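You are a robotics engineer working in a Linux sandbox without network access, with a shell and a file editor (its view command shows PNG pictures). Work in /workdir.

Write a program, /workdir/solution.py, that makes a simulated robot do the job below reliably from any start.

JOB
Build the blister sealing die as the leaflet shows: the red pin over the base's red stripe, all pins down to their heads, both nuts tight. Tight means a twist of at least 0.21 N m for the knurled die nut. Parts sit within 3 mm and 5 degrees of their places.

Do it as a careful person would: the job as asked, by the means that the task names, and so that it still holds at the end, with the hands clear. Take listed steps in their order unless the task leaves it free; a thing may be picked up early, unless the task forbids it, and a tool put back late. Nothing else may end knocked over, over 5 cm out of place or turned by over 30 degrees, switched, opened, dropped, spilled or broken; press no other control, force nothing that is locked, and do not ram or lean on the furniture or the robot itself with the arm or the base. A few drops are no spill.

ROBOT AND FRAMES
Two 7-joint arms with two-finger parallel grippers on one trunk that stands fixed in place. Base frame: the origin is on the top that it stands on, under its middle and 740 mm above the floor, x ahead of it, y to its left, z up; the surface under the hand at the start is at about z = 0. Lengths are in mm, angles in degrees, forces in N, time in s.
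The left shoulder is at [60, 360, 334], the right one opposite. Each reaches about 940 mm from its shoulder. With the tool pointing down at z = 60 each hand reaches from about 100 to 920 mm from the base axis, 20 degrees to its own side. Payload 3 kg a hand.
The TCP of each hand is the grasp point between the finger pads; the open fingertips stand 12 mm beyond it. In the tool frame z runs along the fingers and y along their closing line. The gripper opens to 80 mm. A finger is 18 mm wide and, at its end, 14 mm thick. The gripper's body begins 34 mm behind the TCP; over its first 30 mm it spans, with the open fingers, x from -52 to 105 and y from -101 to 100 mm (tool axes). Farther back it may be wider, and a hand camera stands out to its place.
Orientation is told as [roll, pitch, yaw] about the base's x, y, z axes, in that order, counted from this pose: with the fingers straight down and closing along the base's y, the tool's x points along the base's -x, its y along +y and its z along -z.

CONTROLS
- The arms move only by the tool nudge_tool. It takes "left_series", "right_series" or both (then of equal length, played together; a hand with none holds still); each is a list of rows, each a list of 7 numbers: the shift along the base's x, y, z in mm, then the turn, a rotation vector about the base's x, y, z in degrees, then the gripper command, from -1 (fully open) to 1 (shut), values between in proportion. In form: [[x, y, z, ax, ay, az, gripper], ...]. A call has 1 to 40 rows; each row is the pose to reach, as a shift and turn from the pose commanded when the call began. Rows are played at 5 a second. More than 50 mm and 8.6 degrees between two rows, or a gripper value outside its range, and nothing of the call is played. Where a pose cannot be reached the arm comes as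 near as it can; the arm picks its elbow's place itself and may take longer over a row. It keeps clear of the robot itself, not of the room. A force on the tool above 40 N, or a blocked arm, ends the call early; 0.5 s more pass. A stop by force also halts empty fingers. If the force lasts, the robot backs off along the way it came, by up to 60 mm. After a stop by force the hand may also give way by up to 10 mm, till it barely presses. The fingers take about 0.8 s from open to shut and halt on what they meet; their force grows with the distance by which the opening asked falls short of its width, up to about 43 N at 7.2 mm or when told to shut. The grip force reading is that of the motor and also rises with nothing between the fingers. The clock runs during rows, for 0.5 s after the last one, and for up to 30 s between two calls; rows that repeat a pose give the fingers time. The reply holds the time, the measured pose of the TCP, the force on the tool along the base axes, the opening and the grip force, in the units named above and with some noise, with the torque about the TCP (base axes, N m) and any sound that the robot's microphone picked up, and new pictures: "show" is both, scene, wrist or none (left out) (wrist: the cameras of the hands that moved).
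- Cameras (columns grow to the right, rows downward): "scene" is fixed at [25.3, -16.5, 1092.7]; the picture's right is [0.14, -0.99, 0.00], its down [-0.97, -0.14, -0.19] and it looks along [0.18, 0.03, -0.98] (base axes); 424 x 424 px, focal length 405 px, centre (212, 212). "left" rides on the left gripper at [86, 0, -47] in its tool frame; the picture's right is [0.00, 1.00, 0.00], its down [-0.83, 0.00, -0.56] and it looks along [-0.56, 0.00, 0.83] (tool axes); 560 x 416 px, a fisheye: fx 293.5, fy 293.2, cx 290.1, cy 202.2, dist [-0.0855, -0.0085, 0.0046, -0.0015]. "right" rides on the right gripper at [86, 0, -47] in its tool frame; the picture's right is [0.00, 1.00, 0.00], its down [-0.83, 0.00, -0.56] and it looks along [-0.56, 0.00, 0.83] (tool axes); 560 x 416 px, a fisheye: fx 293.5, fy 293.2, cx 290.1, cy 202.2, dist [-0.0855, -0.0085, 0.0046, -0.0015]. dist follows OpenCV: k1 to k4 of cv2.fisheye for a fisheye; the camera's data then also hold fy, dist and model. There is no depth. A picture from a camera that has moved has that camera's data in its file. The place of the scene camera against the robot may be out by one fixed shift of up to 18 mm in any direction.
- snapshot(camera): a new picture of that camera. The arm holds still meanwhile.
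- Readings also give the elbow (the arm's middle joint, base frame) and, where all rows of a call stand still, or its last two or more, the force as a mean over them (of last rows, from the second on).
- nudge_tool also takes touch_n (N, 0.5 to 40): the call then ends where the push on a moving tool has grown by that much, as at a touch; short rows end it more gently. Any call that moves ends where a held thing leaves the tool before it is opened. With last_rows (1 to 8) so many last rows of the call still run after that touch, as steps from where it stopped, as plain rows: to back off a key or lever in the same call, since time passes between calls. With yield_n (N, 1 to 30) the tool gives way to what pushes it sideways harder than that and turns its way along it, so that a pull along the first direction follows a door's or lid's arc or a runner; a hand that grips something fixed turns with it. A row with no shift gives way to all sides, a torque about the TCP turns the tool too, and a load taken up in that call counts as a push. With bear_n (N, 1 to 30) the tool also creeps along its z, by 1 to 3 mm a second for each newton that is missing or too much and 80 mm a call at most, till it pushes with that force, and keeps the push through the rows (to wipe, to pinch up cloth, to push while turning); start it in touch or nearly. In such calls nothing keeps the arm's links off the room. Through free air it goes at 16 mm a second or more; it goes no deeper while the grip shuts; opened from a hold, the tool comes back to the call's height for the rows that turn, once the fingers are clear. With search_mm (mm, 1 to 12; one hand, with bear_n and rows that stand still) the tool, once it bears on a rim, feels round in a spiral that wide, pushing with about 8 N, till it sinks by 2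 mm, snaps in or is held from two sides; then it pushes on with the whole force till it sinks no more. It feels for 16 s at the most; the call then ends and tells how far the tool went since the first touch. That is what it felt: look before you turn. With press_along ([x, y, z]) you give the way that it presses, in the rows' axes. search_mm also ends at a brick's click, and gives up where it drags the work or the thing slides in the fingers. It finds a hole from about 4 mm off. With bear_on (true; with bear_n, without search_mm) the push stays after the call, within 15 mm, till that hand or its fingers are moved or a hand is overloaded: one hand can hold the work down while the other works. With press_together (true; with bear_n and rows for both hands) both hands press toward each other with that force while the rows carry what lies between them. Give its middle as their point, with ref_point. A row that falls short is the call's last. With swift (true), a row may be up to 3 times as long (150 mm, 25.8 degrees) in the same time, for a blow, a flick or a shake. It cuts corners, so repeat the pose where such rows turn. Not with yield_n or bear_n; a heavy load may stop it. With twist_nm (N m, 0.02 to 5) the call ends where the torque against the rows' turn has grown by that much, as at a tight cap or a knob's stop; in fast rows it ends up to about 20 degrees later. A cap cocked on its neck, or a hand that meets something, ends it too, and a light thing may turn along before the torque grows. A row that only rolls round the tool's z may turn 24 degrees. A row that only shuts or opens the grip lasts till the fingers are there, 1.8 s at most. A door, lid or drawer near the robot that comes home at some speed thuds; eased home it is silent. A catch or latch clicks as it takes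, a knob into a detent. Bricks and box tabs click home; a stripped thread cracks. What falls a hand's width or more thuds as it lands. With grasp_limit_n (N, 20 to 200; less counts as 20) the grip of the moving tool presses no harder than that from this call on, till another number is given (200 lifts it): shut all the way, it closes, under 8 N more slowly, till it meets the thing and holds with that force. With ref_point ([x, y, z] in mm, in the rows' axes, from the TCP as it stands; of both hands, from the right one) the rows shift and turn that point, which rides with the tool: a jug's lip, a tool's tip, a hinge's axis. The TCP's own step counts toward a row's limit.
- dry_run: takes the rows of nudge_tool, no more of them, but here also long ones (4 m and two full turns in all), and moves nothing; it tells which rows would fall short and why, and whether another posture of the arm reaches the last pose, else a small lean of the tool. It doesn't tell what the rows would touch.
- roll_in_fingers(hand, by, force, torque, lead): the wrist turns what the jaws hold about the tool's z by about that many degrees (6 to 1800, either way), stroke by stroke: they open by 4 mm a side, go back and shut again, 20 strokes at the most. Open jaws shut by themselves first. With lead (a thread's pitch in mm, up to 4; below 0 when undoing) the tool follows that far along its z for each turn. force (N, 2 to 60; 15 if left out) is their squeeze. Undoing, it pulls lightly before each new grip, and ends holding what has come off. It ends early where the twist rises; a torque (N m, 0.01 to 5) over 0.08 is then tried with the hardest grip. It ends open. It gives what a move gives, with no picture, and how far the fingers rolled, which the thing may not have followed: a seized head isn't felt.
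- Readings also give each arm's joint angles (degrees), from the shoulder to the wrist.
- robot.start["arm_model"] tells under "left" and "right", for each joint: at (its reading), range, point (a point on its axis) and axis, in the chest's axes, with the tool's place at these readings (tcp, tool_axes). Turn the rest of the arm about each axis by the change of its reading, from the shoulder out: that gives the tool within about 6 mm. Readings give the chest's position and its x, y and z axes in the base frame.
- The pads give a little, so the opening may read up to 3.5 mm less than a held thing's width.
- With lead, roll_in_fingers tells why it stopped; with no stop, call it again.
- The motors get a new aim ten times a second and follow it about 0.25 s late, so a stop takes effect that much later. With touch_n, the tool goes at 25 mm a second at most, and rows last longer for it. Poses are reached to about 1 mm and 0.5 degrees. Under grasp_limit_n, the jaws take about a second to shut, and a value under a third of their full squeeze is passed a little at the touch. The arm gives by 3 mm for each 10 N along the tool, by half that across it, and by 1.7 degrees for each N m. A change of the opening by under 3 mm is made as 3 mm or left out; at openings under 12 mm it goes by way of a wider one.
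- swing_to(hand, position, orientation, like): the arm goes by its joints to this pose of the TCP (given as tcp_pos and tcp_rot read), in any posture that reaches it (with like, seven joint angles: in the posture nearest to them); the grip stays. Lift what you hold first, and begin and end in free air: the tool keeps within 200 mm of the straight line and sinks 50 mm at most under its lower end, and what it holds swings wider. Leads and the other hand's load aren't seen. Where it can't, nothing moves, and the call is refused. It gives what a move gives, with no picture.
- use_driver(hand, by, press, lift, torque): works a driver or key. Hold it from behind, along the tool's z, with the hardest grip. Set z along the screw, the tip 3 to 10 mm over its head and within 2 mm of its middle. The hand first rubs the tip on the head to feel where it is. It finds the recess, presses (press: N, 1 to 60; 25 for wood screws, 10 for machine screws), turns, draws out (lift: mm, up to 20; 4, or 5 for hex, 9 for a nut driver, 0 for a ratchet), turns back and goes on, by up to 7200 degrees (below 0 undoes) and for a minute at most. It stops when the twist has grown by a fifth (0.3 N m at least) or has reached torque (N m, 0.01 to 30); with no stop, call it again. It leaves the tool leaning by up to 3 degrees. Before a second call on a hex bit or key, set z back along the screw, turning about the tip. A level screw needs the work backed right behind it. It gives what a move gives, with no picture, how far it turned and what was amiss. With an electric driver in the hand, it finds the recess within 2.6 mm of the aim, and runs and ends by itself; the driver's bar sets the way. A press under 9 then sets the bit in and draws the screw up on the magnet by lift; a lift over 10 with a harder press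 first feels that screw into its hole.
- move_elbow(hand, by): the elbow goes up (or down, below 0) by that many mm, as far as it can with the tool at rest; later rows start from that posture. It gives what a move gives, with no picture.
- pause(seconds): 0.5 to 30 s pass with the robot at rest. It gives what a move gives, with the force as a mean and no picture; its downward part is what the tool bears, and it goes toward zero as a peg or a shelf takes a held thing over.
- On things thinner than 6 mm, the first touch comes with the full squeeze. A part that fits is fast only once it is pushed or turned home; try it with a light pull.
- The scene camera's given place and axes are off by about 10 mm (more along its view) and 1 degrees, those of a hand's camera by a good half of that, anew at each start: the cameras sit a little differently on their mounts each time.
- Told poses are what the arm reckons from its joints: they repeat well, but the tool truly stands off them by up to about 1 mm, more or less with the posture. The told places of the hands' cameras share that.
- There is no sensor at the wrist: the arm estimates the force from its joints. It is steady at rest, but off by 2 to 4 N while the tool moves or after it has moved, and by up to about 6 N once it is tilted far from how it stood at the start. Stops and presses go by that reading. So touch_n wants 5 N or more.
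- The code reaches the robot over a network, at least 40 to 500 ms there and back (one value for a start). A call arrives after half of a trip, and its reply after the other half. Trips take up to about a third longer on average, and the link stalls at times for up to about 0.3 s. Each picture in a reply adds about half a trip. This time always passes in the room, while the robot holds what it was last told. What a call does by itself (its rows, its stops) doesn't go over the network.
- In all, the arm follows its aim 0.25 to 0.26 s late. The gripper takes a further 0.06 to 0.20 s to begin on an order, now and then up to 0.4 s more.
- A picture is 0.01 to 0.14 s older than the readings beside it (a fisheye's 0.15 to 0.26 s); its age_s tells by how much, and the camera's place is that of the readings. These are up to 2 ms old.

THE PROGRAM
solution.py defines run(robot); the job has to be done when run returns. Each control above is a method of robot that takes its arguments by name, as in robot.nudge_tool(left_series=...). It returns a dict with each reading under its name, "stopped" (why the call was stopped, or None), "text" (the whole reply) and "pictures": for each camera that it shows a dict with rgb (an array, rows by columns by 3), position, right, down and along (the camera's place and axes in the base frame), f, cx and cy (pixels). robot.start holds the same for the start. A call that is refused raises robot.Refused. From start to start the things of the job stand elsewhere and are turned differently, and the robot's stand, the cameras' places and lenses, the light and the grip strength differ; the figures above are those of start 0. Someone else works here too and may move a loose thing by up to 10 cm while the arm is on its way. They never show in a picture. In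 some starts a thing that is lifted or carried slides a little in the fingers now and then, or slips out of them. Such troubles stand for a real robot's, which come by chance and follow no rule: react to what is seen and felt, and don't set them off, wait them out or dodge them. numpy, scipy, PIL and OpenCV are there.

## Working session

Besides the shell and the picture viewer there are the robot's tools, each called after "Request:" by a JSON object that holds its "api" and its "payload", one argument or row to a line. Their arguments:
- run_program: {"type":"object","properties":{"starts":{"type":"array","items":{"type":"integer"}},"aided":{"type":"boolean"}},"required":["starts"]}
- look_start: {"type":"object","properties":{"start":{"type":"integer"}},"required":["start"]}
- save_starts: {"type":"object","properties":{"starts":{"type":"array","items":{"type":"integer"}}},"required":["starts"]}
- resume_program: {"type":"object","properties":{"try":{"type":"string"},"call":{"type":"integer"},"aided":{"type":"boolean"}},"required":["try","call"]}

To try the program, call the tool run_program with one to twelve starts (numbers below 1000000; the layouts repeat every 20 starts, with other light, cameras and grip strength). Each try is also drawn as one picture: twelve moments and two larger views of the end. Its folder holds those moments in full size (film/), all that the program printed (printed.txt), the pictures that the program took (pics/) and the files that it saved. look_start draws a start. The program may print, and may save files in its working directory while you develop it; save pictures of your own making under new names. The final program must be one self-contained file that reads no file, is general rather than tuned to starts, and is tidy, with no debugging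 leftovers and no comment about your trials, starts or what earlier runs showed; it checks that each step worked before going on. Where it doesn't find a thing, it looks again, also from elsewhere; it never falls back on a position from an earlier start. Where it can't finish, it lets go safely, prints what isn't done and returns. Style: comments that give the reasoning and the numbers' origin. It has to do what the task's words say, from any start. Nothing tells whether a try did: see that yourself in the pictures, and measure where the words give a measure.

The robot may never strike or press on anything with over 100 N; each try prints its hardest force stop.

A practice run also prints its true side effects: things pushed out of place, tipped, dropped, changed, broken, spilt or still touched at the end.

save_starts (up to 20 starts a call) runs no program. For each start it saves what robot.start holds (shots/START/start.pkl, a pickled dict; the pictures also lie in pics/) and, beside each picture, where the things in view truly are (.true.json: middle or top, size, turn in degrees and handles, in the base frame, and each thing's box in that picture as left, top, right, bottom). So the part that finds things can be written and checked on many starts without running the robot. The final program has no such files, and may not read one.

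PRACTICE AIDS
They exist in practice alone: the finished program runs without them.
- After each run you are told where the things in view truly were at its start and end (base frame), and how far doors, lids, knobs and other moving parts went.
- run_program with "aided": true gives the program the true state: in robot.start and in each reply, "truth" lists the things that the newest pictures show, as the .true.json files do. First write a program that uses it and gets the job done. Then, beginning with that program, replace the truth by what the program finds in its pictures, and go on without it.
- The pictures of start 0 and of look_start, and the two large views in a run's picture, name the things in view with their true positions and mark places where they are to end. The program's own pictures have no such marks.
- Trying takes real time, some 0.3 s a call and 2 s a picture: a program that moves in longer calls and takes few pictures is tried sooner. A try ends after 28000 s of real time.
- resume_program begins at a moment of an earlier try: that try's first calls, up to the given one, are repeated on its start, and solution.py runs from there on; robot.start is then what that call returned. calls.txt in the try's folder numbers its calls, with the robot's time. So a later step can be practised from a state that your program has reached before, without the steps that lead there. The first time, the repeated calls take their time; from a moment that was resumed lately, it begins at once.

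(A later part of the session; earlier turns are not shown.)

```bash
cd /workdir && cat src/70_job.py
```

```text
# ------------------------------------------------------------------ the job

# Tool poses (x, y, z, pitch) from which the hands' cameras cover the table; all are over the leaflet's top.
SURVEY = {"left": [(420, 260, 380, 5), (360, 340, 320, 28), (340, -30, 320, 28)],
          "right": [(420, -330, 380, 5), (360, -420, 320, 28), (340, -30, 320, 28)]}
SURVEY_SHIFTS = [(0, 0, 0), (70, -60, 0), (-40, -110, 0), (40, 60, 0)]      # for one survey after another
ROUND_THE_DIE = [(0, 25, 170), (55, 10, 190), (0, 0, 130), (-55, 10, 190), (-95, 20, 220)]     # yaw, pitch, z
ROUND_A_SPOT = (-130, -45, 40)      # twists of the hand
PARK = (370, 560, 420)      # leaves the other arm the most room
PATIENCE = 4                # goes in a row that pick nothing up, after which the die is opened to look inside
SETBACKS = 10               # such goes after which the job is given up
GOES = 70                   # and goes in all; 13 do when nothing goes wrong
PITCH = 1.25                # of the studs' M8 thread


def looking_at(point, yaw, pitch, z):
    """The tool pose at height z that has the point a little above the fingers in the picture."""
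    axes = tool(yaw, pitch)
    camera, sight = axes @ CAMERA_PLACE, axes @ [-0.45, 0, 0.89]
    return Pose(point + (z + camera[2] - point[2]) / sight[2] * sight - camera, axes)


def is_turned(thing):
    return isinstance(thing.kind.shape, Turned)


class Job:
    def __init__(self, robot):
        self.robot = robot
        self.hands = [Hand(robot, "left"), Hand(robot, "right")]
        self.active = None          # the hand that is over the table; the other one is parked
        self.seats = leaflet_seats()
        self.fixtures, self.stands = {}, {}
        self.loose = []             # the parts that are still to be fitted
        self.built = {}             # seat: the part on it
        self.tight = set()          # the seats whose nuts are tight
        self.doubts = []            # things that a close look did not bear out
        self.mishap = None          # where something went wrong since the last good pick
        self.fruitless = 0          # and how often
        self.dismantling = False
        self.shifts = itertools.cycle(SURVEY_SHIFTS)

    def things(self, but=None):
        base = self.fixtures.get(BLUE_BASE)
        studs = [Thing(STEEL_STUD, base.pose @ Pose(vec(stud, 0))) for stud in STUD_HOLES if base]
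        known = [*self.fixtures.values(), *self.stands.values(), *studs, *self.built.values(), *self.loose]
        return [thing for thing in known if thing is not but]

    def open_seats(self, kind=None):
        return [seat for seat in self.seats if seat not in self.built and kind in (None, seat.kind)]

    def slack_nuts(self):
        return [seat for seat in self.built if seat.threaded and seat not in self.tight]

    # ---- moving about

    def airspace(self, but=None):
        """What a hand keeps above on its way: a pin may stand anywhere, and so may a leaflet not yet seen."""
        return Heights(self.things(but), least=40 if PAPER in self.fixtures else Tent.HEIGHT)

    def travel(self, hand, goal):
        self.use(hand)
        hand.travel(goal, self.airspace(hand.load))

    def use(self, hand):
        if self.active is not hand:
            self.park()
            self.active = hand

    def park(self):
        if self.active:
            self.active.retire(Pose(np.multiply(PARK, (1, self.active.sign, 1)), tool()), self.airspace())
            self.active = None

    def views_from(self, hand, poses):
        """Pictures from those of the poses that the hand can get to."""
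        self.use(hand)
        hand.prepare(80)
        airspace, views = self.airspace(), []
        for pose in poses:
            pose = hand.clear_of(airspace, pose)
            if hand.reach(hand.route(hand.aim, pose, airspace)):
                with contextlib.suppress(Trouble):      # the picture is of use from wherever the hand got to
                    hand.travel(pose, airspace)
                views.append(hand.look())
        return views or [hand.look()]

    def views_of_die(self, hand, base):
        return self.views_from(hand, [looking_at(base.p, hand.sign * yaw, *rest) for yaw, *rest in ROUND_THE_DIE])

    def views_near(self, place):
        poses = {hand: [looking_at(place * [1, 1, 0], bearing(place - hand.shoulder) + hand.sign * twist, 10, 190)
                        for twist in ROUND_A_SPOT] for hand in self.hands}
        hand = self.handiest(lambda hand: np.mean([min(hand.strain(pose), 5) for pose in poses[hand]]))
        return self.views_from(hand, poses[hand])

    def handiest(self, cost):
        return min(self.hands, key=lambda hand: cost(hand) + 0.5 * (hand is not self.active))

    def forget_shunned(self):
        for hand in self.hands:
            hand.shunned.clear()

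    def survey_views(self):
        shift, order = next(self.shifts), sorted(self.hands, key=lambda hand: hand is not self.active)
        return {hand: self.views_from(hand, [Pose(vec(place) + np.multiply(shift, (1, hand.sign, 1)), tool(0, pitch))
                                             for *place, pitch in SURVEY[hand.side]]) for hand in order}

    # ---- taking stock

    def set_up(self):
        """Find the base, calibrate both hand cameras on it, and take stock of everything else."""
        for hand in self.hands:
            hand.go(Pose(vec(hand.aim.p[:2], PARK[2]), hand.aim.R))
        for hand in self.hands[::-1]:
            self.use(hand)
        for tries_left in reversed(range(len(SURVEY_SHIFTS))):
            surveyed = self.survey_views()
            views = sum(surveyed.values(), [])
            self.find_fixtures(views)
            base = (PAPER in self.fixtures or not tries_left) and find_base(views, Heights(self.things()))
            if base and all(self.calibrate(hand, base) for hand in reversed(surveyed)):
                break
        else:
            raise Trouble("the die's base was not found")
        self.fixtures[BLUE_BASE] = Thing(BLUE_BASE, between(*(hand.base for hand in self.hands), 0.5))
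        for hand, own in surveyed.items():
            for view in own:
                view.correct(hand.mount_error)
        self.take_stock(views)

    def calibrate(self, hand, rough):
        views = self.views_of_die(hand, rough)
        hand.mount_error, hand.base, quality = calibrate(views, rough)
        return len(views) >= 3 and quality > 0.75       # fewer views can't tell the camera's error from the base's

    def find_fixtures(self, views):
        """Leaflet, tray and rack; only a clear find replaces an earlier one."""
        pose = find_leaflet(views, [thing.pose for thing in self.things() if thing.kind is PAPER])
        if pose:
            self.fixtures[PAPER] = Thing(PAPER, pose)
        leaflet = Heights([thing for thing in self.things() if thing.kind is PAPER])
        for kind, top in ((GREY_TRAY, TRAY_TOP), (WHITE_RACK, RACK_TOP)):
            pose = find_slab(views, kind, top, leaflet, 0.55 if kind in self.fixtures else 0.25)
            if pose:
                self.fixtures[kind] = Thing(kind, pose)

    def take_stock(self, views, hanging=()):
        """Find the loose parts anew; hanging are those already seen above their seats."""
        self.find_fixtures(views)
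        earlier, self.loose = self.loose, list(hanging)
        for kind in (CAVITY_PLATE, GASKET):
            if self.missing(kind):
                pose = find_plate(views, kind, Heights(self.things()))
                self.loose += [Thing(kind, pose)] if pose else [thing for thing in earlier if thing.kind is kind]
                if pose:        # when first seen, it lies squarely on its stand
                    self.stands.setdefault(kind, Thing(WOODEN_STAND, Pose(vec(pose.p[:2], STAND_TOP), pose.R)))
        floor = Heights(self.things())
        plan = Plan(views, 20, floor, draped=True)
        fitted = Heights([thing for thing in self.things() if is_turned(thing)])
        searched = (floor.under(plan.points) < 60) & (fitted.under(plan.points) == 0)       # not the leaflet
        searched &= on_bench(plan.points, self.fixtures[BLUE_BASE].pose) & ~on_columns(plan.points, 15)
        found = [thing for kind in (DIE_SPACER, BRASS_PIN, RED_PIN, DIE_NUT) if self.missing(kind)
                 for thing in find_turned(plan, kind, floor, searched, self.missing(kind))]
        # A part that is hidden now is taken to be where it was, unless a better find turns up.
        found += [Thing(thing.kind, thing.pose, min(thing.score, 0.45)) for thing in earlier
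                  if is_turned(thing) and not near_any(thing, found)]
        for thing in sorted(found, key=lambda thing: -thing.score * self.likelihood(thing, floor)):
            # One part may pass for two kinds; the better fit has then come first.
            twice = any(length(other.middle - thing.middle) < 8 for other in self.loose if is_turned(other))
            if self.missing(thing.kind) and not twice and not near_any(thing, self.things()):
                self.loose.append(thing)
        # Awkward parts come first, while the die is lowest: those that have fallen over, then the nearest.
        self.loose.sort(key=lambda thing: (thing.pose.tilt < 20, self.gap_to_die(thing)))

    def missing(self, kind):
        return max(len(self.open_seats(kind)) - sum(thing.kind is kind for thing in self.loose), 0)

    def likelihood(self, thing, floor):
        """A part lies on top of other things only near where it fell; a find that failed before counts less."""
        perched = floor.under(thing.middle) > 8
        fallen = self.mishap is not None and length((thing.middle - self.mishap)[:2]) < 150
        return (0.7 if perched and not fallen else 1) * 0.6 ** sum(near_any(thing, [doubt]) for doubt in self.doubts)

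    def gap_to_die(self, thing):
        return length(np.maximum(np.abs(self.fixtures[BLUE_BASE].pose.local(thing.middle)[:2]) - BASE.half, 0))

    def seen_on(self, seat, hand, views):
        """The seat's part as these views show it, and its height over its final place; None if it isn't there."""
        home = seat.home(hand)
        score, pose = fit_seated(views, seat.kind, home, 13 if seat.threaded else seat.depth)
        if score < (0.5 if seat.kind.shape is PLATE else 0.33):        # an empty stud or hole scores up to 0.3
            return None, np.inf
        bulk = seat.kind.shape.bulk
        return Thing(seat.kind, pose), float((pose.apply(bulk) - home.apply(bulk))[:, 2].max())

    def review(self, hand):
        """Look the die over: are its pins still down, and is a part on a seat that is due?

        Gives the views, and the parts that hang above their seats."""
        views, hanging = self.views_of_die(hand, hand.base), []
        due = [seat for first in self.open_seats()[:1] for seat in self.open_seats(first.kind)]
        for seat in due + [seat for seat in self.built if seat.kind.shape is PIN]:
            thing, height = self.seen_on(seat, hand, views)
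            self.built.pop(seat, None)
            if thing and (seat.threaded or height < 3):     # five views tell a height to about 2 mm
                self.built[seat] = thing
            elif thing:
                hanging.append(thing)
        self.loose = hanging + [thing for thing in self.loose if not near_any(thing, [*hanging, *self.built.values()])]
        return views, hanging

    def recover(self):
        """Put down what is held, and take stock anew: at the mishap, of the die, and of the whole table."""
        self.unload()
        views = [] if self.mishap is None else self.views_near(self.mishap)
        of_die, hanging = self.review(self.active or self.hands[0])
        self.take_stock(views + of_die + sum(self.survey_views().values(), []), hanging)

    def unload(self):
        hand = self.active
        if hand and hand.load:
            thing = hand.load
            rests = self.rests(thing, Heights(self.things()), np.vstack(RESTING_AXES))
            for rest in rests:      # any posture will do now, so it may be let go higher up
                rest.slack = 10
            with contextlib.suppress(Trouble):
                self.place(hand, rests)
            if hand.load:       # no better way is left than straight down
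                hand.feel_to(0, 6, step=4)
                self.let_go(hand, thing.kind.span(hand.held))

    # ---- planning one part's way

    def all_grasps(self, thing, others, makeshift=False):
        return [grasp for hand in self.hands for grasp in grasps(hand, thing, others, makeshift)]

    def rests(self, thing, around, axes):
        """Where the thing may be put down; a plate goes back on its stand."""
        if is_turned(thing):
            return resting_seats(thing.kind, self.hands, around, axes)
        top = self.stands[thing.kind].pose.raised(-thing.kind.band[0])
        return [Seat(thing.kind, both_ways(top), slack=4, on_base=False)]

    def destinations(self, thing, onward, direct):
        """The seats; failing those, resting places from which the part can go on, upright ones first."""
        if direct:
            yield onward
        others = self.things(but=thing)
        placer = Placer(others)
        for axes in RESTING_AXES:
            rests = []
            for rest in self.rests(thing, placer.around, axes):
                plan = placer.best_plan(self.all_grasps(Thing(thing.kind, rest.local[0]), others), onward)
                if plan:
                    rest.cost = sum(step.cost for step in plan) + length(rest.local[0].p - thing.pose.p) / 1000
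                    rests.append(rest)
            rests.sort(key=lambda rest: rest.cost)
            yield rests
            onward = onward + rests[:2]     # so that an upside-down nut gets upright by way of its side

    def plan(self, thing, direct, kept):
        """A grasp of the thing and the seat to take it to; a grasp like the kept one is preferred."""
        others = self.things(but=thing)
        for targets in self.destinations(thing, self.open_seats(thing.kind), direct):
            for _ in range(30):
                options = []
                for grasp in self.all_grasps(thing, others, makeshift=True):
                    same = kept and grasp.hand is kept.hand and apart(grasp.pose, kept.pose)[1] < 12
                    change = 0.3 * (grasp.hand is not self.active) - 0.6 * bool(same)
                    options.append(grasp._replace(cost=grasp.cost + change))
                if not options:
                    raise Stuck(f"the {thing.kind.name} is hemmed in")
                plan = Placer(others).best_plan(options, targets)
                if not plan:
                    break
                if self.within_reach(thing, *plan):
                    return plan[:2]
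        raise Stuck(f"no way was found to take the {thing.kind.name}")

    def within_reach(self, thing, grasp, seat, placing):
        """Try the whole way in a dry run; the end that fails is shunned from then on."""
< truncated lines 283-297 >
...ng, grasp):
        """Two pictures on the way down to the grasp; the hand turns for them if the thing would be hidden."""
        hand, hover, views = grasp.hand, grasp.pose.raised(HOVER), []
        others, bulk = Heights(self.things(but=thing)), thing.pose.apply(thing.kind.shape.bulk)

        def hidden(pose):
            return 1 - others.shows(pose.apply(CAMERA_PLACE), bulk).mean()

        stances = [Pose(hover.p, tool(yaw)) for yaw in range(0, 360, 30)]
        stance = min(stances, key=lambda pose: hand.strain(pose) + 8 * hidden(pose))
        if is_turned(thing) and hidden(hover) > hidden(stance) + 0.25:
            views = self.views_from(hand, [stance.raised(OVERVIEW - HOVER), stance])
            self.travel(hand, hover)
            return views
        hand.prepare(80)        # the fingers are then out of the picture's middle
        for pose in (hand.overview(grasp.pose, self.airspace(thing)), hover):
            self.travel(hand, pose)
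            views.append(hand.look())
        return views

    def seen_closely(self, thing, hand, views):
        """The thing's pose in these views from above it, or None."""
        if not is_turned(thing):
            score, pose = fit_plate(views, thing.kind, thing.pose)
        else:
            for seat in self.open_seats(thing.kind):
                if length((seat.home(hand).p - thing.pose.p)[:2]) < 3 and thing.pose.tilt < 8:
                    seen, _ = self.seen_on(seat, hand, views)
                    return seen and seen.pose
            floor = Heights([other for other in self.things() if not is_turned(other)])
            score, pose = fit_turned(views, thing.kind, floor, thing.middle, 24, 1.5)
        # A poor fit at the same place a second time is more likely a part in poor light than none.
        return pose if score > (0.33 if near_any(thing, self.doubts) else 0.42) else None

    def approach(self, thing, direct):
        """Bring a hand over the thing and look closely, until the plan fits what is seen."""
        grasp = None
        for _ in range(4):
            looked = grasp
            grasp, seat = self.plan(thing, direct, kept=looked)
            hand = grasp.hand
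            if looked and hand is looked.hand and within(grasp.pose, looked.pose, 20, 20):
                return grasp, seat
            pose = self.seen_closely(thing, hand, self.close_views(thing, grasp))
            if not pose:
                hand.shunned.append((grasp.pose, 1))
                break
            thing.pose, thing.score = pose, 1.0
        self.loose.remove(thing)
        self.doubts.append(thing)
        raise Trouble(f"the {thing.kind.name} is not where it was seen", thing.middle)

    def pick(self, thing, grasp):
        """Feel down round the thing, shut the jaws, check their opening, and lift."""
        hand, kind = grasp.hand, thing.kind
        span, up = kind.span(grasp.held), along_pads(grasp.pose.R)
        hand.prepare(grasp.span + 2 * PLAY)
        hand.go(grasp.pose.shifted(HOVER * up))
        hand.set_opening(grasp.span + 2 * PLAY)
        hand.go(grasp.pose.shifted(32 * up), step=15)
        short = hand.feel(-32 * up, 7, step=4)      # the force reading is off by up to 4 N in motion
        blocked = short > (2 if hand.stopped else 4)        # a stretched arm may end a little short by itself
        if not blocked:     # the thread jerks a nut into line as it takes it, so a nut is held lightly
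            hand.set_opening(0, squeeze=20 if kind is DIE_NUT else 200)
        # The pads give, so the opening reads up to 2 mm under the part's width.
        if blocked or abs(hand.opening - (span - 0.8)) > 2.5:
            hand.shunned.append((grasp.pose, 1))
            self.let_go(hand, span)
            raise Trouble(f"the {kind.name} was not gripped", thing.middle)
        self.loose.remove(thing)
        self.mishap, self.fruitless = None, 0
        hand.load, hand.held = thing, centred(kind, as_held(thing, hand.pose))
        hand.go(hand.aim.raised(20), step=7)

    def let_go(self, hand, span):
        hand.load = None
        hand.set_opening(span + 2 * PLAY)
        hand.move(hand.aim.shifted(20 * along_pads(hand.aim.R)), step=7)
        hand.move(hand.aim.raised(HOVER - 20))

    # ---- putting it in its place

    def carry(self, hand, seats):
        """Carry the load over one of the seats, see how it sits in the fingers, and aim it."""
        kind = hand.load.kind
        for _ in range(4):
            plan = Placer(self.things()).best_plan([Grasp(0, hand, None, None, hand.held)], seats)
            if not plan:
                break
            _, seat, placing = plan
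            self.travel(hand, (placing.part @ hand.held.inverse()).raised(seat.depth + 20))
            before, hand.held = hand.held, fit_held(hand.look(), kind, hand.held)
            if within(before, hand.held, 5, 6):
                return seat, placing
        raise Trouble(f"the {kind.name} sits badly in the fingers")

    def lower(self, hand, seat, placing):
        """Feel the load down onto the seat; True if it got there."""
        seated = placing.part @ hand.held.inverse()
        end, rim = seated.p[2] + max(placing.short, seat.fall), seated.p[2] + seat.depth
        hand.go(seated.raised(seat.depth + 12))
        hand.go(seated.raised(seat.depth + 5), step=4)
        if seat.threaded:
            return self.start_thread(hand, rim)
        if not seat.on_base:
            return hand.feel_to(end - 1, 6, step=2) < seated.p[2] + seat.slack + 3
        # It stands on the rim if it is felt there twice; a mere brush stops the hand only once.
        if all(hand.feel_to(max(rim - 8, end), 6, step=2) > rim - 5 for _ in range(2)):
            hand.play([hand.aim] * 3, bear_n=4, search_mm=5, press_along=[0, 0, -1])
            if hand.pose.p[2] > rim - 5:
                return False
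        # From below, this takes the push off again: the loose plates would rock under it and spring back.
        if hand.feel_to(end, 8, step=3) > end + 2:      # a tight fit wants a firmer push
            hand.feel_to(end, 20, step=2)
        return hand.pose.p[2] < seated.p[2] + seat.slack + 2

    def start_thread(self, hand, rim):
        """Turn the nut on under a light push; True if it then holds against a light pull."""
        if hand.feel_to(rim - 7, 6, step=1.5) > rim - 1:
            hand.play([hand.aim] * 3, bear_n=5, search_mm=4)
        axis = hand.pose.apply(hand.held.p)
        hand.play([turned_about(hand.aim, axis, share * FIRST_STROKE) for share in np.linspace(0.05, 1, 20)], bear_n=3)
        before = hand.pose.p[2]
        return hand.feel_to(before + 6, 7, step=1) < before + 3.5       # the arm itself gives 2 mm under 7 N

    def place(self, hand, seats):
        """Put the load on one of the seats and let go; gives that seat."""
        thing = hand.load
        for _ in range(4):
            seat, placing = self.carry(hand, seats)
            if self.lower(hand, seat, placing):
                thing.pose = placing.part
                self.let_go(hand, thing.kind.span(hand.held))
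                self.loose.insert(0, thing)
                return seat
            hand.shunned.append((placing.part @ hand.held.inverse(), 0.7))
            hand.go(hand.aim.raised(seat.depth + 15), step=10)
        raise Trouble(f"the {thing.kind.name} would not go on")

    def install(self, thing, direct):
        """Fit the thing to an open seat of its kind, or bring it to a place from where that can be done."""
        grasp, seat = self.approach(thing, direct)
        hand = grasp.hand
        self.pick(thing, grasp)
        self.place(hand, [seat])
        if seat.on_base:
            _, height = self.seen_on(seat, hand, [hand.look()])
            self.loose.remove(thing)
            if seat.threaded or height < 2.5:       # a nut has passed its pull test
                self.built[seat] = thing
                return
            _, hanging = self.review(hand)
            if seat not in self.built and not hanging:
                raise Trouble(f"the {thing.kind.name} did not stay on its seat", thing.middle)

    def hemmed_in(self):
        """The small parts so near the die that they could hardly be taken once the plates are on."""
        stack = Thing(GASKET, self.fixtures[BLUE_BASE].pose.raised(STACK))
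        # A part that has fallen over is taken with a leaning hand, which needs more room.
        near = [thing for thing in self.loose
                if is_turned(thing) and self.gap_to_die(thing) < (25 if thing.pose.tilt < 20 else 70)]
        return [thing for thing in near
                if all(grasp.cost > 2.5 for grasp in self.all_grasps(thing, self.things(but=thing) + [stack]))]

    def fit_next(self, kind):
        """Fit a part of this kind; where none can be got at, clear a neighbour away."""
        parts = [thing for thing in self.loose if thing.kind is kind]
        if not parts:
            raise Trouble(f"no loose {kind.name} is in sight")
        early = self.hemmed_in() if kind is CAVITY_PLATE else []
        neighbours = [thing for thing in self.loose if is_turned(thing) and thing not in parts and
                      any(length(thing.middle - part.middle) < length(kind.shape.half) + 20 for part in parts)]
        for thing in early + parts + neighbours:
            with contextlib.suppress(Stuck):
                return self.install(thing, direct=thing in parts)
        self.doubts += parts
        self.forget_shunned()       # from another posture, the arms may get there after all
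        raise Trouble(f"no way was found to take a {kind.name}", parts[0].middle)

    def dismantle(self):
        """Take the last part off again, or, once the plates are off, have a look at what lay under them."""
        seat = next((seat for seat in reversed(self.seats) if seat in self.built), None)
        if not seat or seat.kind in (DIE_SPACER, DIE_NUT):
            self.dismantling, self.doubts, self.mishap = False, [], None
            raise Trouble("the die is taken apart as far as it can be", self.fixtures[BLUE_BASE].pose.p)
        self.loose.append(self.built.pop(seat))
        self.install(self.loose[-1], direct=False)

    # ---- the nuts

    def fingers_round_nut(self, seat):
        """Set the open fingers of the better placed hand round the nut, along the stud: (hand, nut's height)."""
        nut = self.built[seat]

        def upright(hand):
            stud = seat.home(hand).p
            return Pose(vec(stud[:2], nut.pose.p[2] + DIE_NUT.hold + 1),
                        tool(bearing(stud - hand.shoulder) + hand.sign * Hand.MID_TWIST))

        # An arm that is folded up swings its elbow as the wrist rolls, so the one nearer to mid reach is taken.
        hand = self.handiest(lambda hand: hand.strain(upright(hand)) + abs(hand.polar(upright(hand))[1] - 540) / 100)
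        self.travel(hand, upright(hand).raised(HOVER))
        seen = (self.seen_on(seat, hand, [hand.look()])[0]
                or self.seen_on(seat, hand, self.views_of_die(hand, hand.base))[0])
        if not seen:
            del self.built[seat]
            raise Trouble("the nut is not on its stud", nut.middle)
        nut.pose = seen.pose
        hand.prepare(DIE_NUT.width + 2 * PLAY)
        self.travel(hand, upright(hand).raised(22))
        if hand.feel(-22 * UP, 7, step=4) > 3:
            self.let_go(hand, DIE_NUT.width)
            raise Trouble("the fingers did not get round the nut")
        return hand, nut.pose.p[2] - seat.home(hand).p[2]

    def takes_twist(self, hand):
        """Turn the nut on in small steps; True once the fingers slip round it.

        The torque reading scatters by 0.1 N m, too much to tell 0.21. Fingers that squeeze with 30 N slip only
        at 0.4 N m or more, without stripping the thread, and the knurls then work them 0.6 mm apart and back."""
        hand.set_opening(0, squeeze=30)
        narrowest = hand.opening
        if narrowest < DIE_NUT.width - 4:
            return False
        for _ in range(14):
            hand.move(turned_about(hand.aim, hand.aim.p, -4))
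            narrowest = min(narrowest, hand.opening)
            if hand.opening > narrowest + 0.35:
                return True
        return False

    def tighten(self, seat):
        """Run the nut down its 8 mm in goes of 2 mm; the fingers may creep up it, so each go starts with a look."""
        for go in range(12):
            hand, height = self.fingers_round_nut(seat)
            # A picture tells the height to 1 mm as a rule; after six goes, a poorer one must do.
            if height < (1.5 if go < 6 else 4) and self.takes_twist(hand):
                self.tight.add(seat)
            else:
                hand.roll(by=2 / PITCH * 360, force=15, torque=0.3, lead=PITCH)
            self.let_go(hand, DIE_NUT.width)
            if seat in self.tight:
                return
        raise Trouble("the nut did not come tight")

    # ---- all of it

    def next_action(self):
        """Do the next thing that the leaflet asks for; False when all is done and has been looked over."""
        if self.active and abs(self.active.joints[2]) > 60:     # the elbow has wandered off to one side
            self.park()
        # A part that can be neither found nor got at has most likely fallen through the window, or against the die.
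        self.dismantling |= self.fruitless == PATIENCE
        if self.dismantling:
            self.dismantle()
        elif self.open_seats():
            self.fit_next(self.open_seats()[0].kind)
        elif self.slack_nuts():
            self.tighten(self.slack_nuts()[0])
        else:
            self.review(self.active or self.hands[0])
            return bool(self.open_seats())
        return True

    def build(self):
        troubled = False
        for _ in range(GOES):
            try:
                if troubled:
                    self.recover()
                troubled = False
                if not self.next_action():
                    return
                self.forget_shunned()
            except Trouble as trouble:
                print(trouble)
                troubled = True
                self.mishap = trouble.place if self.mishap is None else self.mishap
                self.fruitless += 1
                if self.fruitless == SETBACKS:
                    return

    def leave(self):
        """Set down what may still be held, park, and tell what is left undone."""
        with contextlib.suppress(Trouble, self.robot.Refused):
            self.unload()
            self.park()
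        undone = [f"a {seat.kind.name} is not fitted" for seat in self.open_seats()]
        undone += ["a nut is not tight" for _ in self.slack_nuts()]
        print("Not done: " + "; ".join(undone) if undone else "The die is built and both nuts are tight.")


def run(robot):
    job = Job(robot)
    try:
        job.set_up()
        job.build()
    except (Trouble, robot.Refused) as trouble:
        print(trouble)
    job.leave()
```

```bash
cd /workdir && cat src/50_hand.py && cat devtools.py
```

```text
# ------------------------------------------------------------------ one arm

def finger_points(opening, margin=0.0):
    """Both fingers in the tool frame: 18 by 14 mm at the pads, bent outward toward the palm."""
    layers = []
    for z in np.linspace(TIP, -34, 10):
        half, outer = np.interp(z, [-34, -8], [11, 9]) + margin, np.interp(z, [-24, -6], [28, 14]) + margin
        rim = rectangle(half + 2, outer / 2, (0, outer / 2), 5.0)[0].clip((-half, 0, 0), (half, outer, 0))
        layers.append(shell((-half, 0, z), (half, outer, z), 4.0) if z == TIP else rim + z * UP)
    one = np.vstack(layers) + [0, opening / 2, 0]
    return np.vstack([one, one * [1, -1, 1]])


# The rest of the hand: within the data sheet's bounds, its pieces as the other hand's camera shows them.
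CAMERA_PLACE = vec(86, 0, -47)
HEAD = np.vstack([shell((-22, -101, -104), (22, 101, -34), 10),                                   # palm
                  shell((-52, -16, -83), (-28, 16, -46), 10),                                     # connector box
                  Pose([95, 0, -66], turn([0, 1, 0], 45)).apply(shell([-12] * 3, [12] * 3, 8)),   # camera
                  shell((30, -13, -80), (80, 13, -72), 10)]                                       # its bracket
                 + [circle(28) * 46 - back * UP for back in range(120, 301, 30)])                 # the last link
# That link bulges on one side, which depends on the posture; so it counts as bulging all round.
BODY = np.vstack([HEAD] + [circle(52) * r - back * UP for r, back in ((66, 115), (88, 115), (88, 150))])
WRIST_BACK = 207.0      # from the TCP to the sixth joint's level, by the arm model
HOVER, OVERVIEW = 45.0, 115.0       # the heights over a grasp from which the part is looked at
# The scene camera's pole and the arms' feet: the place, and the radius that the robot keeps its hands out of.
COLUMNS = [((0, 0), 34), ((60, 360), 100), ((60, -360), 100)]


def on_columns(points, margin=0):
    return np.any([np.hypot(points[..., 0] - x, points[..., 1] - y) < radius + margin for (x, y), radius in COLUMNS], 0)


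def crowded(poses):
    """At which of these poses the hand would meet the robot itself."""
    return on_columns(placed(HEAD[::3], poses)).any(1)


class Trouble(Exception):
    """A step went wrong in a way that a fresh look, first of all at this place, and another try may mend."""

    def __init__(self, text, place=None):
        super().__init__(text)
        self.place = place


class Stuck(Trouble):
    """A part can't be got at where it lies."""


def between(a, b, share):
    return a.nudged(share * vec(b.p - a.p, turn_between(a.R, b.R)))


def apart(a, b):
    """Distance and angle between two poses."""
    return length(b.p - a.p), float(np.degrees(np.arccos(np.clip((np.sum(a.R * b.R) - 1) / 2, -1, 1))))


def within(a, b, shift, degrees):
    return bool(np.all(np.less(apart(a, b), (shift, degrees))))


def subdivide(start, waypoints, step, step_degrees):
    poses = []
    for a, b in zip([start] + list(waypoints), waypoints):
        count = int(np.ceil(max(*np.divide(apart(a, b), (step, step_degrees)), 1)))
        poses += [between(a, b, (k + 1) / count) for k in range(count)]
    return poses


def thinned(poses, count):
    return [poses[k] for k in np.unique(np.linspace(0, len(poses) - 1, count).round().astype(int))]


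def turned_about(pose, point, degrees):
    """The pose turned about the upright line through the point."""
    return Pose(point, turn(UP, degrees)) @ pose.shifted(-point)


class Hand:
    MID_TWIST = -45.0       # the middle of the last joint's range of -209 to 119 degrees

    def __init__(self, robot, side):
        self.robot, self.side = robot, side
        self.sign = 1 if side == "left" else -1
        self.shoulder = vec(robot.start["arm_model"][side]["point"][1]) + robot.start["chest position"]
        self.note(robot.start)
        self.aim, self.grip = self.pose, -1.0
        self.mount_error = np.zeros(6)
        self.base = None        # the die's base as this arm reckons it, which cancels most of the arm's own error
        self.load = None        # the thing in the fingers
        self.held = None        # its pose in the tool frame
        self.shunned = []       # (pose, cost): tool poses that were out of reach or led to trouble

    # ---- commands

    def note(self, reply):
        roll, pitch, yaw = reply[self.side + "_tcp_rot"]
        self.pose = Pose(reply[self.side + "_tcp_pos"], tool(yaw, pitch, roll))
        self.opening = reply[self.side + "_grip_width"]
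        self.joints = reply[self.side + "_joint angles"]
        self.stopped = reply.get("stopped") or ""

    def rows(self, poses):
        series, last = [], np.zeros(3)
        for pose in poses:
            short = turn_between(self.aim.R, pose.R)
            last = min(short, short - 360 * unit(short), key=lambda way: length(way - last))   # on past half a turn
            series.append(vec(pose.p - self.aim.p, last, self.grip).tolist())
        return {self.side + "_series": series}

    def send(self, poses, **options):
        """One call of rows. The hand counts as there within a few times its accuracy of 1 mm and 0.5 degrees."""
        self.note(self.robot.nudge_tool(**self.rows(poses), show="none", **options))
        there = not self.stopped and "bear_n" not in options and within(self.pose, poses[-1], 4, 2.5)
        self.aim = poses[-1] if there else self.pose
        self.check_load()
        return there

    def play(self, poses, **options):
        """Play these rows; True if the tool got to the last one."""
        for first in range(0, len(poses), 20):      # 20 rows turn by less than 180 degrees
            part = poses[first:first + 20]
            there = self.send(part, **options)
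            if not (there or options or self.stopped) and within(self.pose, part[-1], 45, 8):
                there = self.send(part[-1:] * 3)        # gives a lagging elbow time to come round
            if not there:
                return False
        return True

    def check_load(self):
        if self.load and self.opening < self.load.kind.span(self.held) - 5:
            name, self.load = self.load.kind.name, None
            raise Trouble(f"the {name} slipped out of the fingers", self.pose.p)

    def move(self, *waypoints, step=45, step_degrees=8, **options):
        """Go through these poses, in rows that stay under the limit of 50 mm and 8.6 degrees."""
        return self.play(subdivide(self.aim, waypoints, step, step_degrees), **options)

    def go(self, *waypoints, **options):
        if not self.move(*waypoints, **options):
            self.shunned.append((waypoints[-1], 3))
            raise Trouble(f"the {self.side} arm was held up: {self.stopped or 'out of reach'}")

    def feel(self, shift, force, step):
        """Shift the tool so, unless the force comes first; gives how much of the way is left."""
        start, way = self.aim, unit(shift)
        self.move(start.shifted(shift), step=step, touch_n=force)
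        gone = (self.pose.p - start.p) @ way
        if "row's line" in self.stopped:
            self.aim = start.shifted(gone * way)
        return length(shift) - gone

    def feel_to(self, z, force, step):
        """Straight up or down to this height, unless the force comes first; gives the height reached."""
        self.feel((z - self.aim.p[2]) * UP, force, step)
        return self.pose.p[2]

    def prepare(self, width):
        """Have the jaws go to this opening during the next move."""
        self.grip = float(np.clip(1 - width / 40, -1, 1))

    def set_opening(self, width, squeeze=200):
        self.prepare(width)
        self.play([self.aim], grasp_limit_n=squeeze)

    def roll(self, **options):
        self.note(self.robot.roll_in_fingers(hand=self.side, **options))
        self.aim = self.pose
        self.prepare(self.opening)

    def retire(self, goal, heights):
        """Go to this high pose, and there bring the elbow back over the line from shoulder to hand,
        from where the arm has the most ways open."""
        try:
            self.travel(goal, heights)
        except Trouble:     # where the rows can't get there, the swing still can, from above all things
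            self.go(Pose(vec(self.aim.p[:2], goal.p[2]), self.aim.R))
        heading = -self.sign * self.polar(goal)[0]
        with contextlib.suppress(self.robot.Refused):
            self.note(self.robot.swing_to(hand=self.side, position=goal.p.tolist(), orientation=[0, 0, 0],
                                          like=[heading, -30, 0, 135, 0, 75, heading]))
            self.aim = self.pose

    def look(self):
        self.note(self.robot.pause(seconds=0.5))    # a picture is up to 0.26 s old; the arm must be still by then
        picture = self.robot.snapshot(camera=self.side)["pictures"][self.side]
        return View(picture, self.pose, self.opening, self.mount_error)

    def reach(self, *legs):
        """How many of these legs the arm can follow to their ends; its elbow may lag a little on a long one."""
        legs = [[*thinned(leg, 9), leg[-1]] for leg in legs]
        text = self.robot.dry_run(**self.rows(sum(legs, [])))["text"]
        short = [int(row) for row in re.findall(r"\d+", " ".join(re.findall(r"fall short: row ([\d, ]+)", text)))]
        ends = np.cumsum([len(leg) for leg in legs])
        for count, (leg, end) in enumerate(zip(legs, ends)):
            if end in short or sum(end - len(leg) < row < end for row in short) > min(2, len(leg) - 2):
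                return count
        return len(legs)

    # ---- reach and ways

    def polar(self, pose, twist_near=MID_TWIST):
        """Bearing and radius of the wrist from the shoulder; twist (about the last joint's angle), pitch, roll."""
        off, axes = pose.p - WRIST_BACK * pose.axis - self.shoulder, pose.R @ TOOL_DOWN
        twist = self.sign * (bearing(axes[:, 0]) - bearing(off))
        return vec(bearing(off), np.hypot(*off[:2]), twist_near + (twist - twist_near + 180) % 360 - 180,
                   -np.degrees(np.arcsin(axes[2, 0].clip(-1, 1))), bearing(axes[2, :0:-1]))

    def strain(self, pose):
        """A cost that grows toward the limits of reach and is infinite beyond. With the tool about upright, the
        elbow's range keeps the wrist 295 to 788 mm from the shoulder; the last joint is left 19 degrees to spare."""
        heading, radius, twist, _, _ = self.polar(pose)
        outward = -pose.axis @ turn(UP, heading)[:, 0]      # a wrist that leans outward runs out of joint 6
        if not (295 < radius < 788 and -190 < twist < 100):
            return np.inf
        cost = ((twist - self.MID_TWIST) / 130) ** 4 + ((radius - 540) / 250) ** 8 + (max(outward, 0) / 0.35) ** 2
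        cost += (max(-self.sign * heading - 78, 0) / 4) ** 2     # farther inward, the arm meets the camera's pole
        for other, weight in self.shunned:
            shift, degrees = apart(pose, other)
            cost += weight * np.exp(-(np.hypot(*(pose.p - other.p)[:2]) / 25) ** 2 - (degrees / 14) ** 2)
        return cost

    def forearm(self, poses):
        """The underside of wrist and forearm at these poses; the forearm rises by 20 degrees or more."""
        wrists = np.array([pose.p - WRIST_BACK * pose.axis for pose in poses])
        inward = unit((self.shoulder - wrists) * [1, 1, 0])
        clouds = [wrists + run * inward + side * np.cross(UP, inward) + (0.35 * max(run - 88, 0) - 70) * UP
                  for run in range(30, 340, 30) for side in (-60, -30, 0, 30, 60)]
        return np.stack(clouds, 1)

    def route(self, start, goal, heights, cargo=()):
        """Poses that swing round the shoulder, within reach, from over start to over goal, 25 mm over all."""
        a, b = self.polar(start, self.joints[6] if start is self.aim else self.MID_TWIST), self.polar(goal)
        poses = []
        for share in np.linspace(0, 1, 2 + int(np.max(np.abs(b - a) / [2.5, 30, 4.5, 5, 5]))):
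            heading, radius, twist, pitch, roll = a + share * (b - a)
            axes = tool(heading + self.sign * twist, pitch, roll)
            place = self.shoulder + radius * turn(UP, heading)[:, 0] + WRIST_BACK * axes[:, 2]
            poses.append(Pose(vec(place[:2], start.p[2] + share * (goal.p[2] - start.p[2])), axes))
        bulk = np.vstack([BODY, finger_points(80), finger_points(0), *cargo])
        gaps = np.minimum(heights.gaps(placed(bulk, poses), 20), heights.gaps(self.forearm(poses), 20))
        needed = np.array([pose.p[2] for pose in poses]) + np.maximum(25 - gaps, 0)
        levels = np.minimum(np.maximum.accumulate(needed), np.maximum.accumulate(needed[::-1])[::-1])
        return [pose.raised(level - pose.p[2]) for pose, level in zip(poses, levels)]

    def clear_of(self, heights, pose):
        return self.route(pose, pose, heights)[-1]

    def overview(self, grasp, heights):
        """The pose for a first look at a grasp; drawn in, since a raised arm reaches less far past the other."""
        inward = self.sign * np.clip(self.polar(grasp)[1] - 600, 0, 70)     # sideways, to keep off that arm's foot
        return self.clear_of(heights, grasp.shifted([0, inward, OVERVIEW]))

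    def travel(self, goal, heights):
        way = self.route(self.aim, goal, heights, self.held.apply(self.load.kind.shape.bulk) if self.load else ())
        # The way up and the way down are calls of their own, so that no corner is cut.
        if way[0].p[2] > self.aim.p[2] + 3:
            self.go(way[0], step=30)
        if way[-1].p[2] > goal.p[2] + 3:
            self.go(*way[1:])
            self.go(goal, step=30)
        else:
            self.go(*way[1:-1], goal)




# ======================= dev logging =======================
import pickle, builtins, time, traceback, resource, random
LOG=open("log.txt","w"); META=open("views.pkl","wb")
np.set_printoptions(suppress=True,linewidth=220,precision=1)
class D: calls=0; t=0.0; truth=[]; job=None; fuse=None; drops=0; rng=None; dry=0
def log(*a): builtins.print(f"[{D.calls} {D.t:.0f}s]",*a,file=LOG,flush=True)
def print(*a): log('PRINT',*a); builtins.print(f"[{D.calls}]",*[str(x)[:110] for x in a])
def ps(p):
    if p is None: return 'None'
    return f"{p.p} tilt {p.tilt:.1f}"+(f" az {bearing(p.axis):.0f}" if p.tilt>3 else '')+f" yaw {bearing(p.R[:,0]):.1f}"
def tp(p):
    r=Rotation.from_matrix(p.R@TOOL_DOWN).as_euler('xyz',degrees=True); return f"{p.p} rpy {r}"
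def tru(kind,near):
    n={'brass pin':'brass','red pin':'red stop'}.get(kind.name,kind.name.split()[0])
    c=[t for t in D.truth if n in t['name']]
    if not c: return 'truth -'
    t=min(c,key=lambda t:length(vec(t['centre'])-near))
    c=vec(t['centre']); 
    if kind.shape is PLATE: c[2]-=kind.band[0]/-2*-1
    return f"truth {c} tilt {t.get('tilt')} yaw {t['yaw']} ERR {near-c}"
class Spy:
    def __init__(s,r): s.r=r; s.start=r.start; s.Refused=r.Refused
    def __getattr__(s,n):
        f=getattr(s.r,n)
        def g(**k):
            h=k.get('hand') or ('left' if 'left_series' in k else 'right'); hand=D.job and D.job.active
            if n=='nudge_tool' and D.fuse is not None and hand and hand.load:
                rows=k[h+'_series']; cut=int(D.fuse/0.2); D.fuse-=0.2*len(rows)+0.5
                if 'touch_n' in k or 'bear_n' in k: D.fuse=None
                elif cut<len(rows)+1:
                    cut=max(min(cut,len(rows)),0); rows=(rows+[rows[-1]]*4)[:cut+3]
                    rows=[r[:6]+[1-(hand.opening+9)/40 if i>=cut else r[6]] for i,r in enumerate(rows)]
                    f(**{h+'_series':rows},show='none'); D.calls+=1; D.fuse=None; D.drops+=1
                    log('FORCED DROP',hand.load.kind.name); k={h+'_series':[[0,0,0,0,0,0,1]],'show':'none'}
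            r=f(**k); D.calls+=1; D.t=r.get('time',D.t)
            if n=='snapshot': D.truth=r.get('truth',[])
            if n=='dry_run':
                if 'every row' not in r['text']: log('  dry',r['text'][:170])
            elif n not in('pause','snapshot'):
                o={a:b for a,b in k.items() if a not in('show','left_series','right_series','hand','like','position','orientation')}
                x=' | '.join(l for l in r['text'].split('\n') if not l.startswith(('left_','right_','chest','time','stopped','truth')) and 'joints allow' not in l)[:200]
                log('    ',n[:5],h[0],len(k.get(h+'_series',[])),o or '',vec(r[h+'_tcp_pos']),vec(r[h+'_tcp_rot']),'F',vec(r[h+'_wrist_force']),'Tz',r[h+'_ft_torque'][2],'w',r[h+'_grip_width'],'q',','.join(str(round(q)) for q in r[h+'_joint angles']),('STOP '+r['stopped'][:95]) if r['stopped'] else '',x)
            return r
        return g
_look=Hand.look
def look(h):
    v=_look(h); v.call=D.calls
    pickle.dump(dict(call=D.calls,hand=h.side,p=h.pose.p,R=h.pose.R,width=h.opening,mount=h.mount_error,truth=D.truth,who=[f.name for f in traceback.extract_stack()[-7:-1]],
        load=h.load and (h.load.kind.name,h.held.p,h.held.R)),META); META.flush()
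    return v
Hand.look=look
def after(owner,name,show):
    f=getattr(owner,name) if owner else globals()[name]
    def g(*a,**k):
        t=time.process_time(); r=f(*a,**k); s=show(r,*a)
        if s: log(name,s,f'cpu {time.process_time()-t:.1f}')
        return r
    setattr(owner,name,g) if owner else globals().__setitem__(name,g)
def mid(k,p): return p.apply(k.shape.middle)
after(None,'calibrate',lambda r,*a:f"mount {r[0]} base {ps(r[1])} q {r[2]:.2f} from {a[1].p}")
after(None,'find_plate',lambda r,v,k,h:f"{k.name} {ps(r)} {r and tru(k,mid(k,r))}")
after(None,'fit_plate',lambda r,v,k,g:len(v)==2 and f"{k.name} {r[0]:.2f} {ps(r[1])} {tru(k,mid(k,r[1]))}")
after(None,'fit_turned',lambda r,v,k,f,c,rad,*a:rad<15 and f"{k.name} {r[0]:.2f} {ps(r[1])} {tru(k,mid(k,r[1]))}")
after(None,'find_turned',lambda r,p,k,*a:f"{k.name} "+' '.join(f"{t.score:.2f}@{t.middle.round().astype(int)}/{t.pose.tilt:.0f}" for t in r[:6]))
after(None,'fit_held',lambda r,v,k,h:f"{k.name} change {r.p-h.p} {apart(r,h)[1]:.1f}deg; world {ps(v.tool@r)} {tru(k,mid(k,v.tool@r))}")
after(None,'fit_seated',lambda r,v,k,s,d:f"{k.name} n={len(v)} {r[0]:.2f} off {r[1].p-s.p} tilt {r[1].tilt:.1f} {tru(k,mid(k,r[1]))}")
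after(Job,'take_stock',lambda r,j,*a:'\n      '+'\n      '.join(f"{t.kind.name} {ps(t.pose)}" for t in [*j.fixtures.values(),*j.loose])+'\n     ')
after(Job,'within_reach',lambda r,j,t,g,s,p:r and f"PLAN {t.kind.name} at {ps(t.pose)} -> {g.hand.side} cost {g.cost:.1f}+{p.cost:.1f} grasp {tp(g.pose)} place {tp(p.part@g.held.inverse())} short {p.short:.1f} {'' if s.on_base else 'REST'}")
after(Job,'lower',lambda r,j,h,s,p:f"{s.kind.name} ok={r} over seat {(h.pose@h.held).p-p.part.p}")
after(Job,'takes_twist',lambda r,*a:f"{r}")
NAMED={n:v for n,v in globals().items() if isinstance(v,(Kind,Slab,Turned))}
class Dump(pickle.Pickler):
    def persistent_id(s,o):
        if isinstance(o,Spy): return 'robot'
        if isinstance(o,itertools.cycle): return 'cycle'
        if isinstance(o,(Kind,Slab,Turned)): return next(n for n,v in NAMED.items() if v is o)
        if isinstance(o,type) and o in (Pose,Thing,Seat,Hand,Job): return 'class '+o.__name__
def load_job(path,robot):
    class Load(pickle.Unpickler):
        def persistent_load(s,n): return robot if n=='robot' else itertools.cycle(SURVEY_SHIFTS) if n=='cycle' else globals()[n.split()[-1]]
    return Load(open(path,'rb')).load()
def dumping(name):
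    f=getattr(Job,name)
    def g(j,*a,**k):
        D.job=j
        with open(f"state_{name}_{D.calls}.pkl",'wb') as o: Dump(o).dump(j)
        log('STATE',name); return f(j,*a,**k)
    setattr(Job,name,g)
dumping('recover'); dumping('next_action')
Thing.score=1.0
class Enough(Exception): pass
_next=Job.next_action
def next_action(j):
    if RESUME and len(RESUME)>3 and len(j.built)+len(j.tight)>=RESUME[3]: raise Enough
    return _next(j)
Job.next_action=next_action
_pick=Job.pick
def pick(j,thing,grasp):
    D.fuse=D.rng.uniform(0.6,5.5) if D.rng.random()<DROP_P.get(thing.kind.name,DROP_P.get('all',0)) and D.drops<MAX_DROPS else None
    return _pick(j,thing,grasp)
Job.pick=pick
if not TIGHTEN: Job.tighten=lambda j,seat:j.tight.add(seat)
_run=run
def run(robot):
    global RESUME
    if isinstance(RESUME,list):
        def off(r):
            j=load_job(f"/workdir/runs/{r[0]}/state_{r[1]}_{r[2]}.pkl",None)
            return sum(length(h.pose.p-robot.start[h.side+'_tcp_pos']) for h in j.hands)
        RESUME=min(RESUME,key=off); log('RESUME',RESUME,off(RESUME))
    D.rng=random.Random(SEED+int(sum(robot.start['left_tcp_pos'])*10))
    try:
        if 'PROBE' in globals(): return PROBE(Spy(robot))
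        if not RESUME: return _run(Spy(robot))
        D.job=job=load_job(f"/workdir/runs/{RESUME[0]}/state_{RESUME[1]}_{RESUME[2]}.pkl",Spy(robot))
        job.__dict__.setdefault('fruitless',FRUITLESS); job.__dict__.setdefault('dismantling',False)
        if PAPER in job.fixtures and job.fixtures[PAPER].pose.p[0]<0: del job.fixtures[PAPER]
        try:
            if RESUME[1]=='recover': job.recover()
            job.build()
        except Trouble as t: print(t)
        except Enough: pass
        job.leave()
    except Exception: log(traceback.format_exc()); raise
    finally: log('END cpu',round(time.process_time()),'MB',resource.getrusage(resource.RUSAGE_SELF).ru_maxrss//1000)
```

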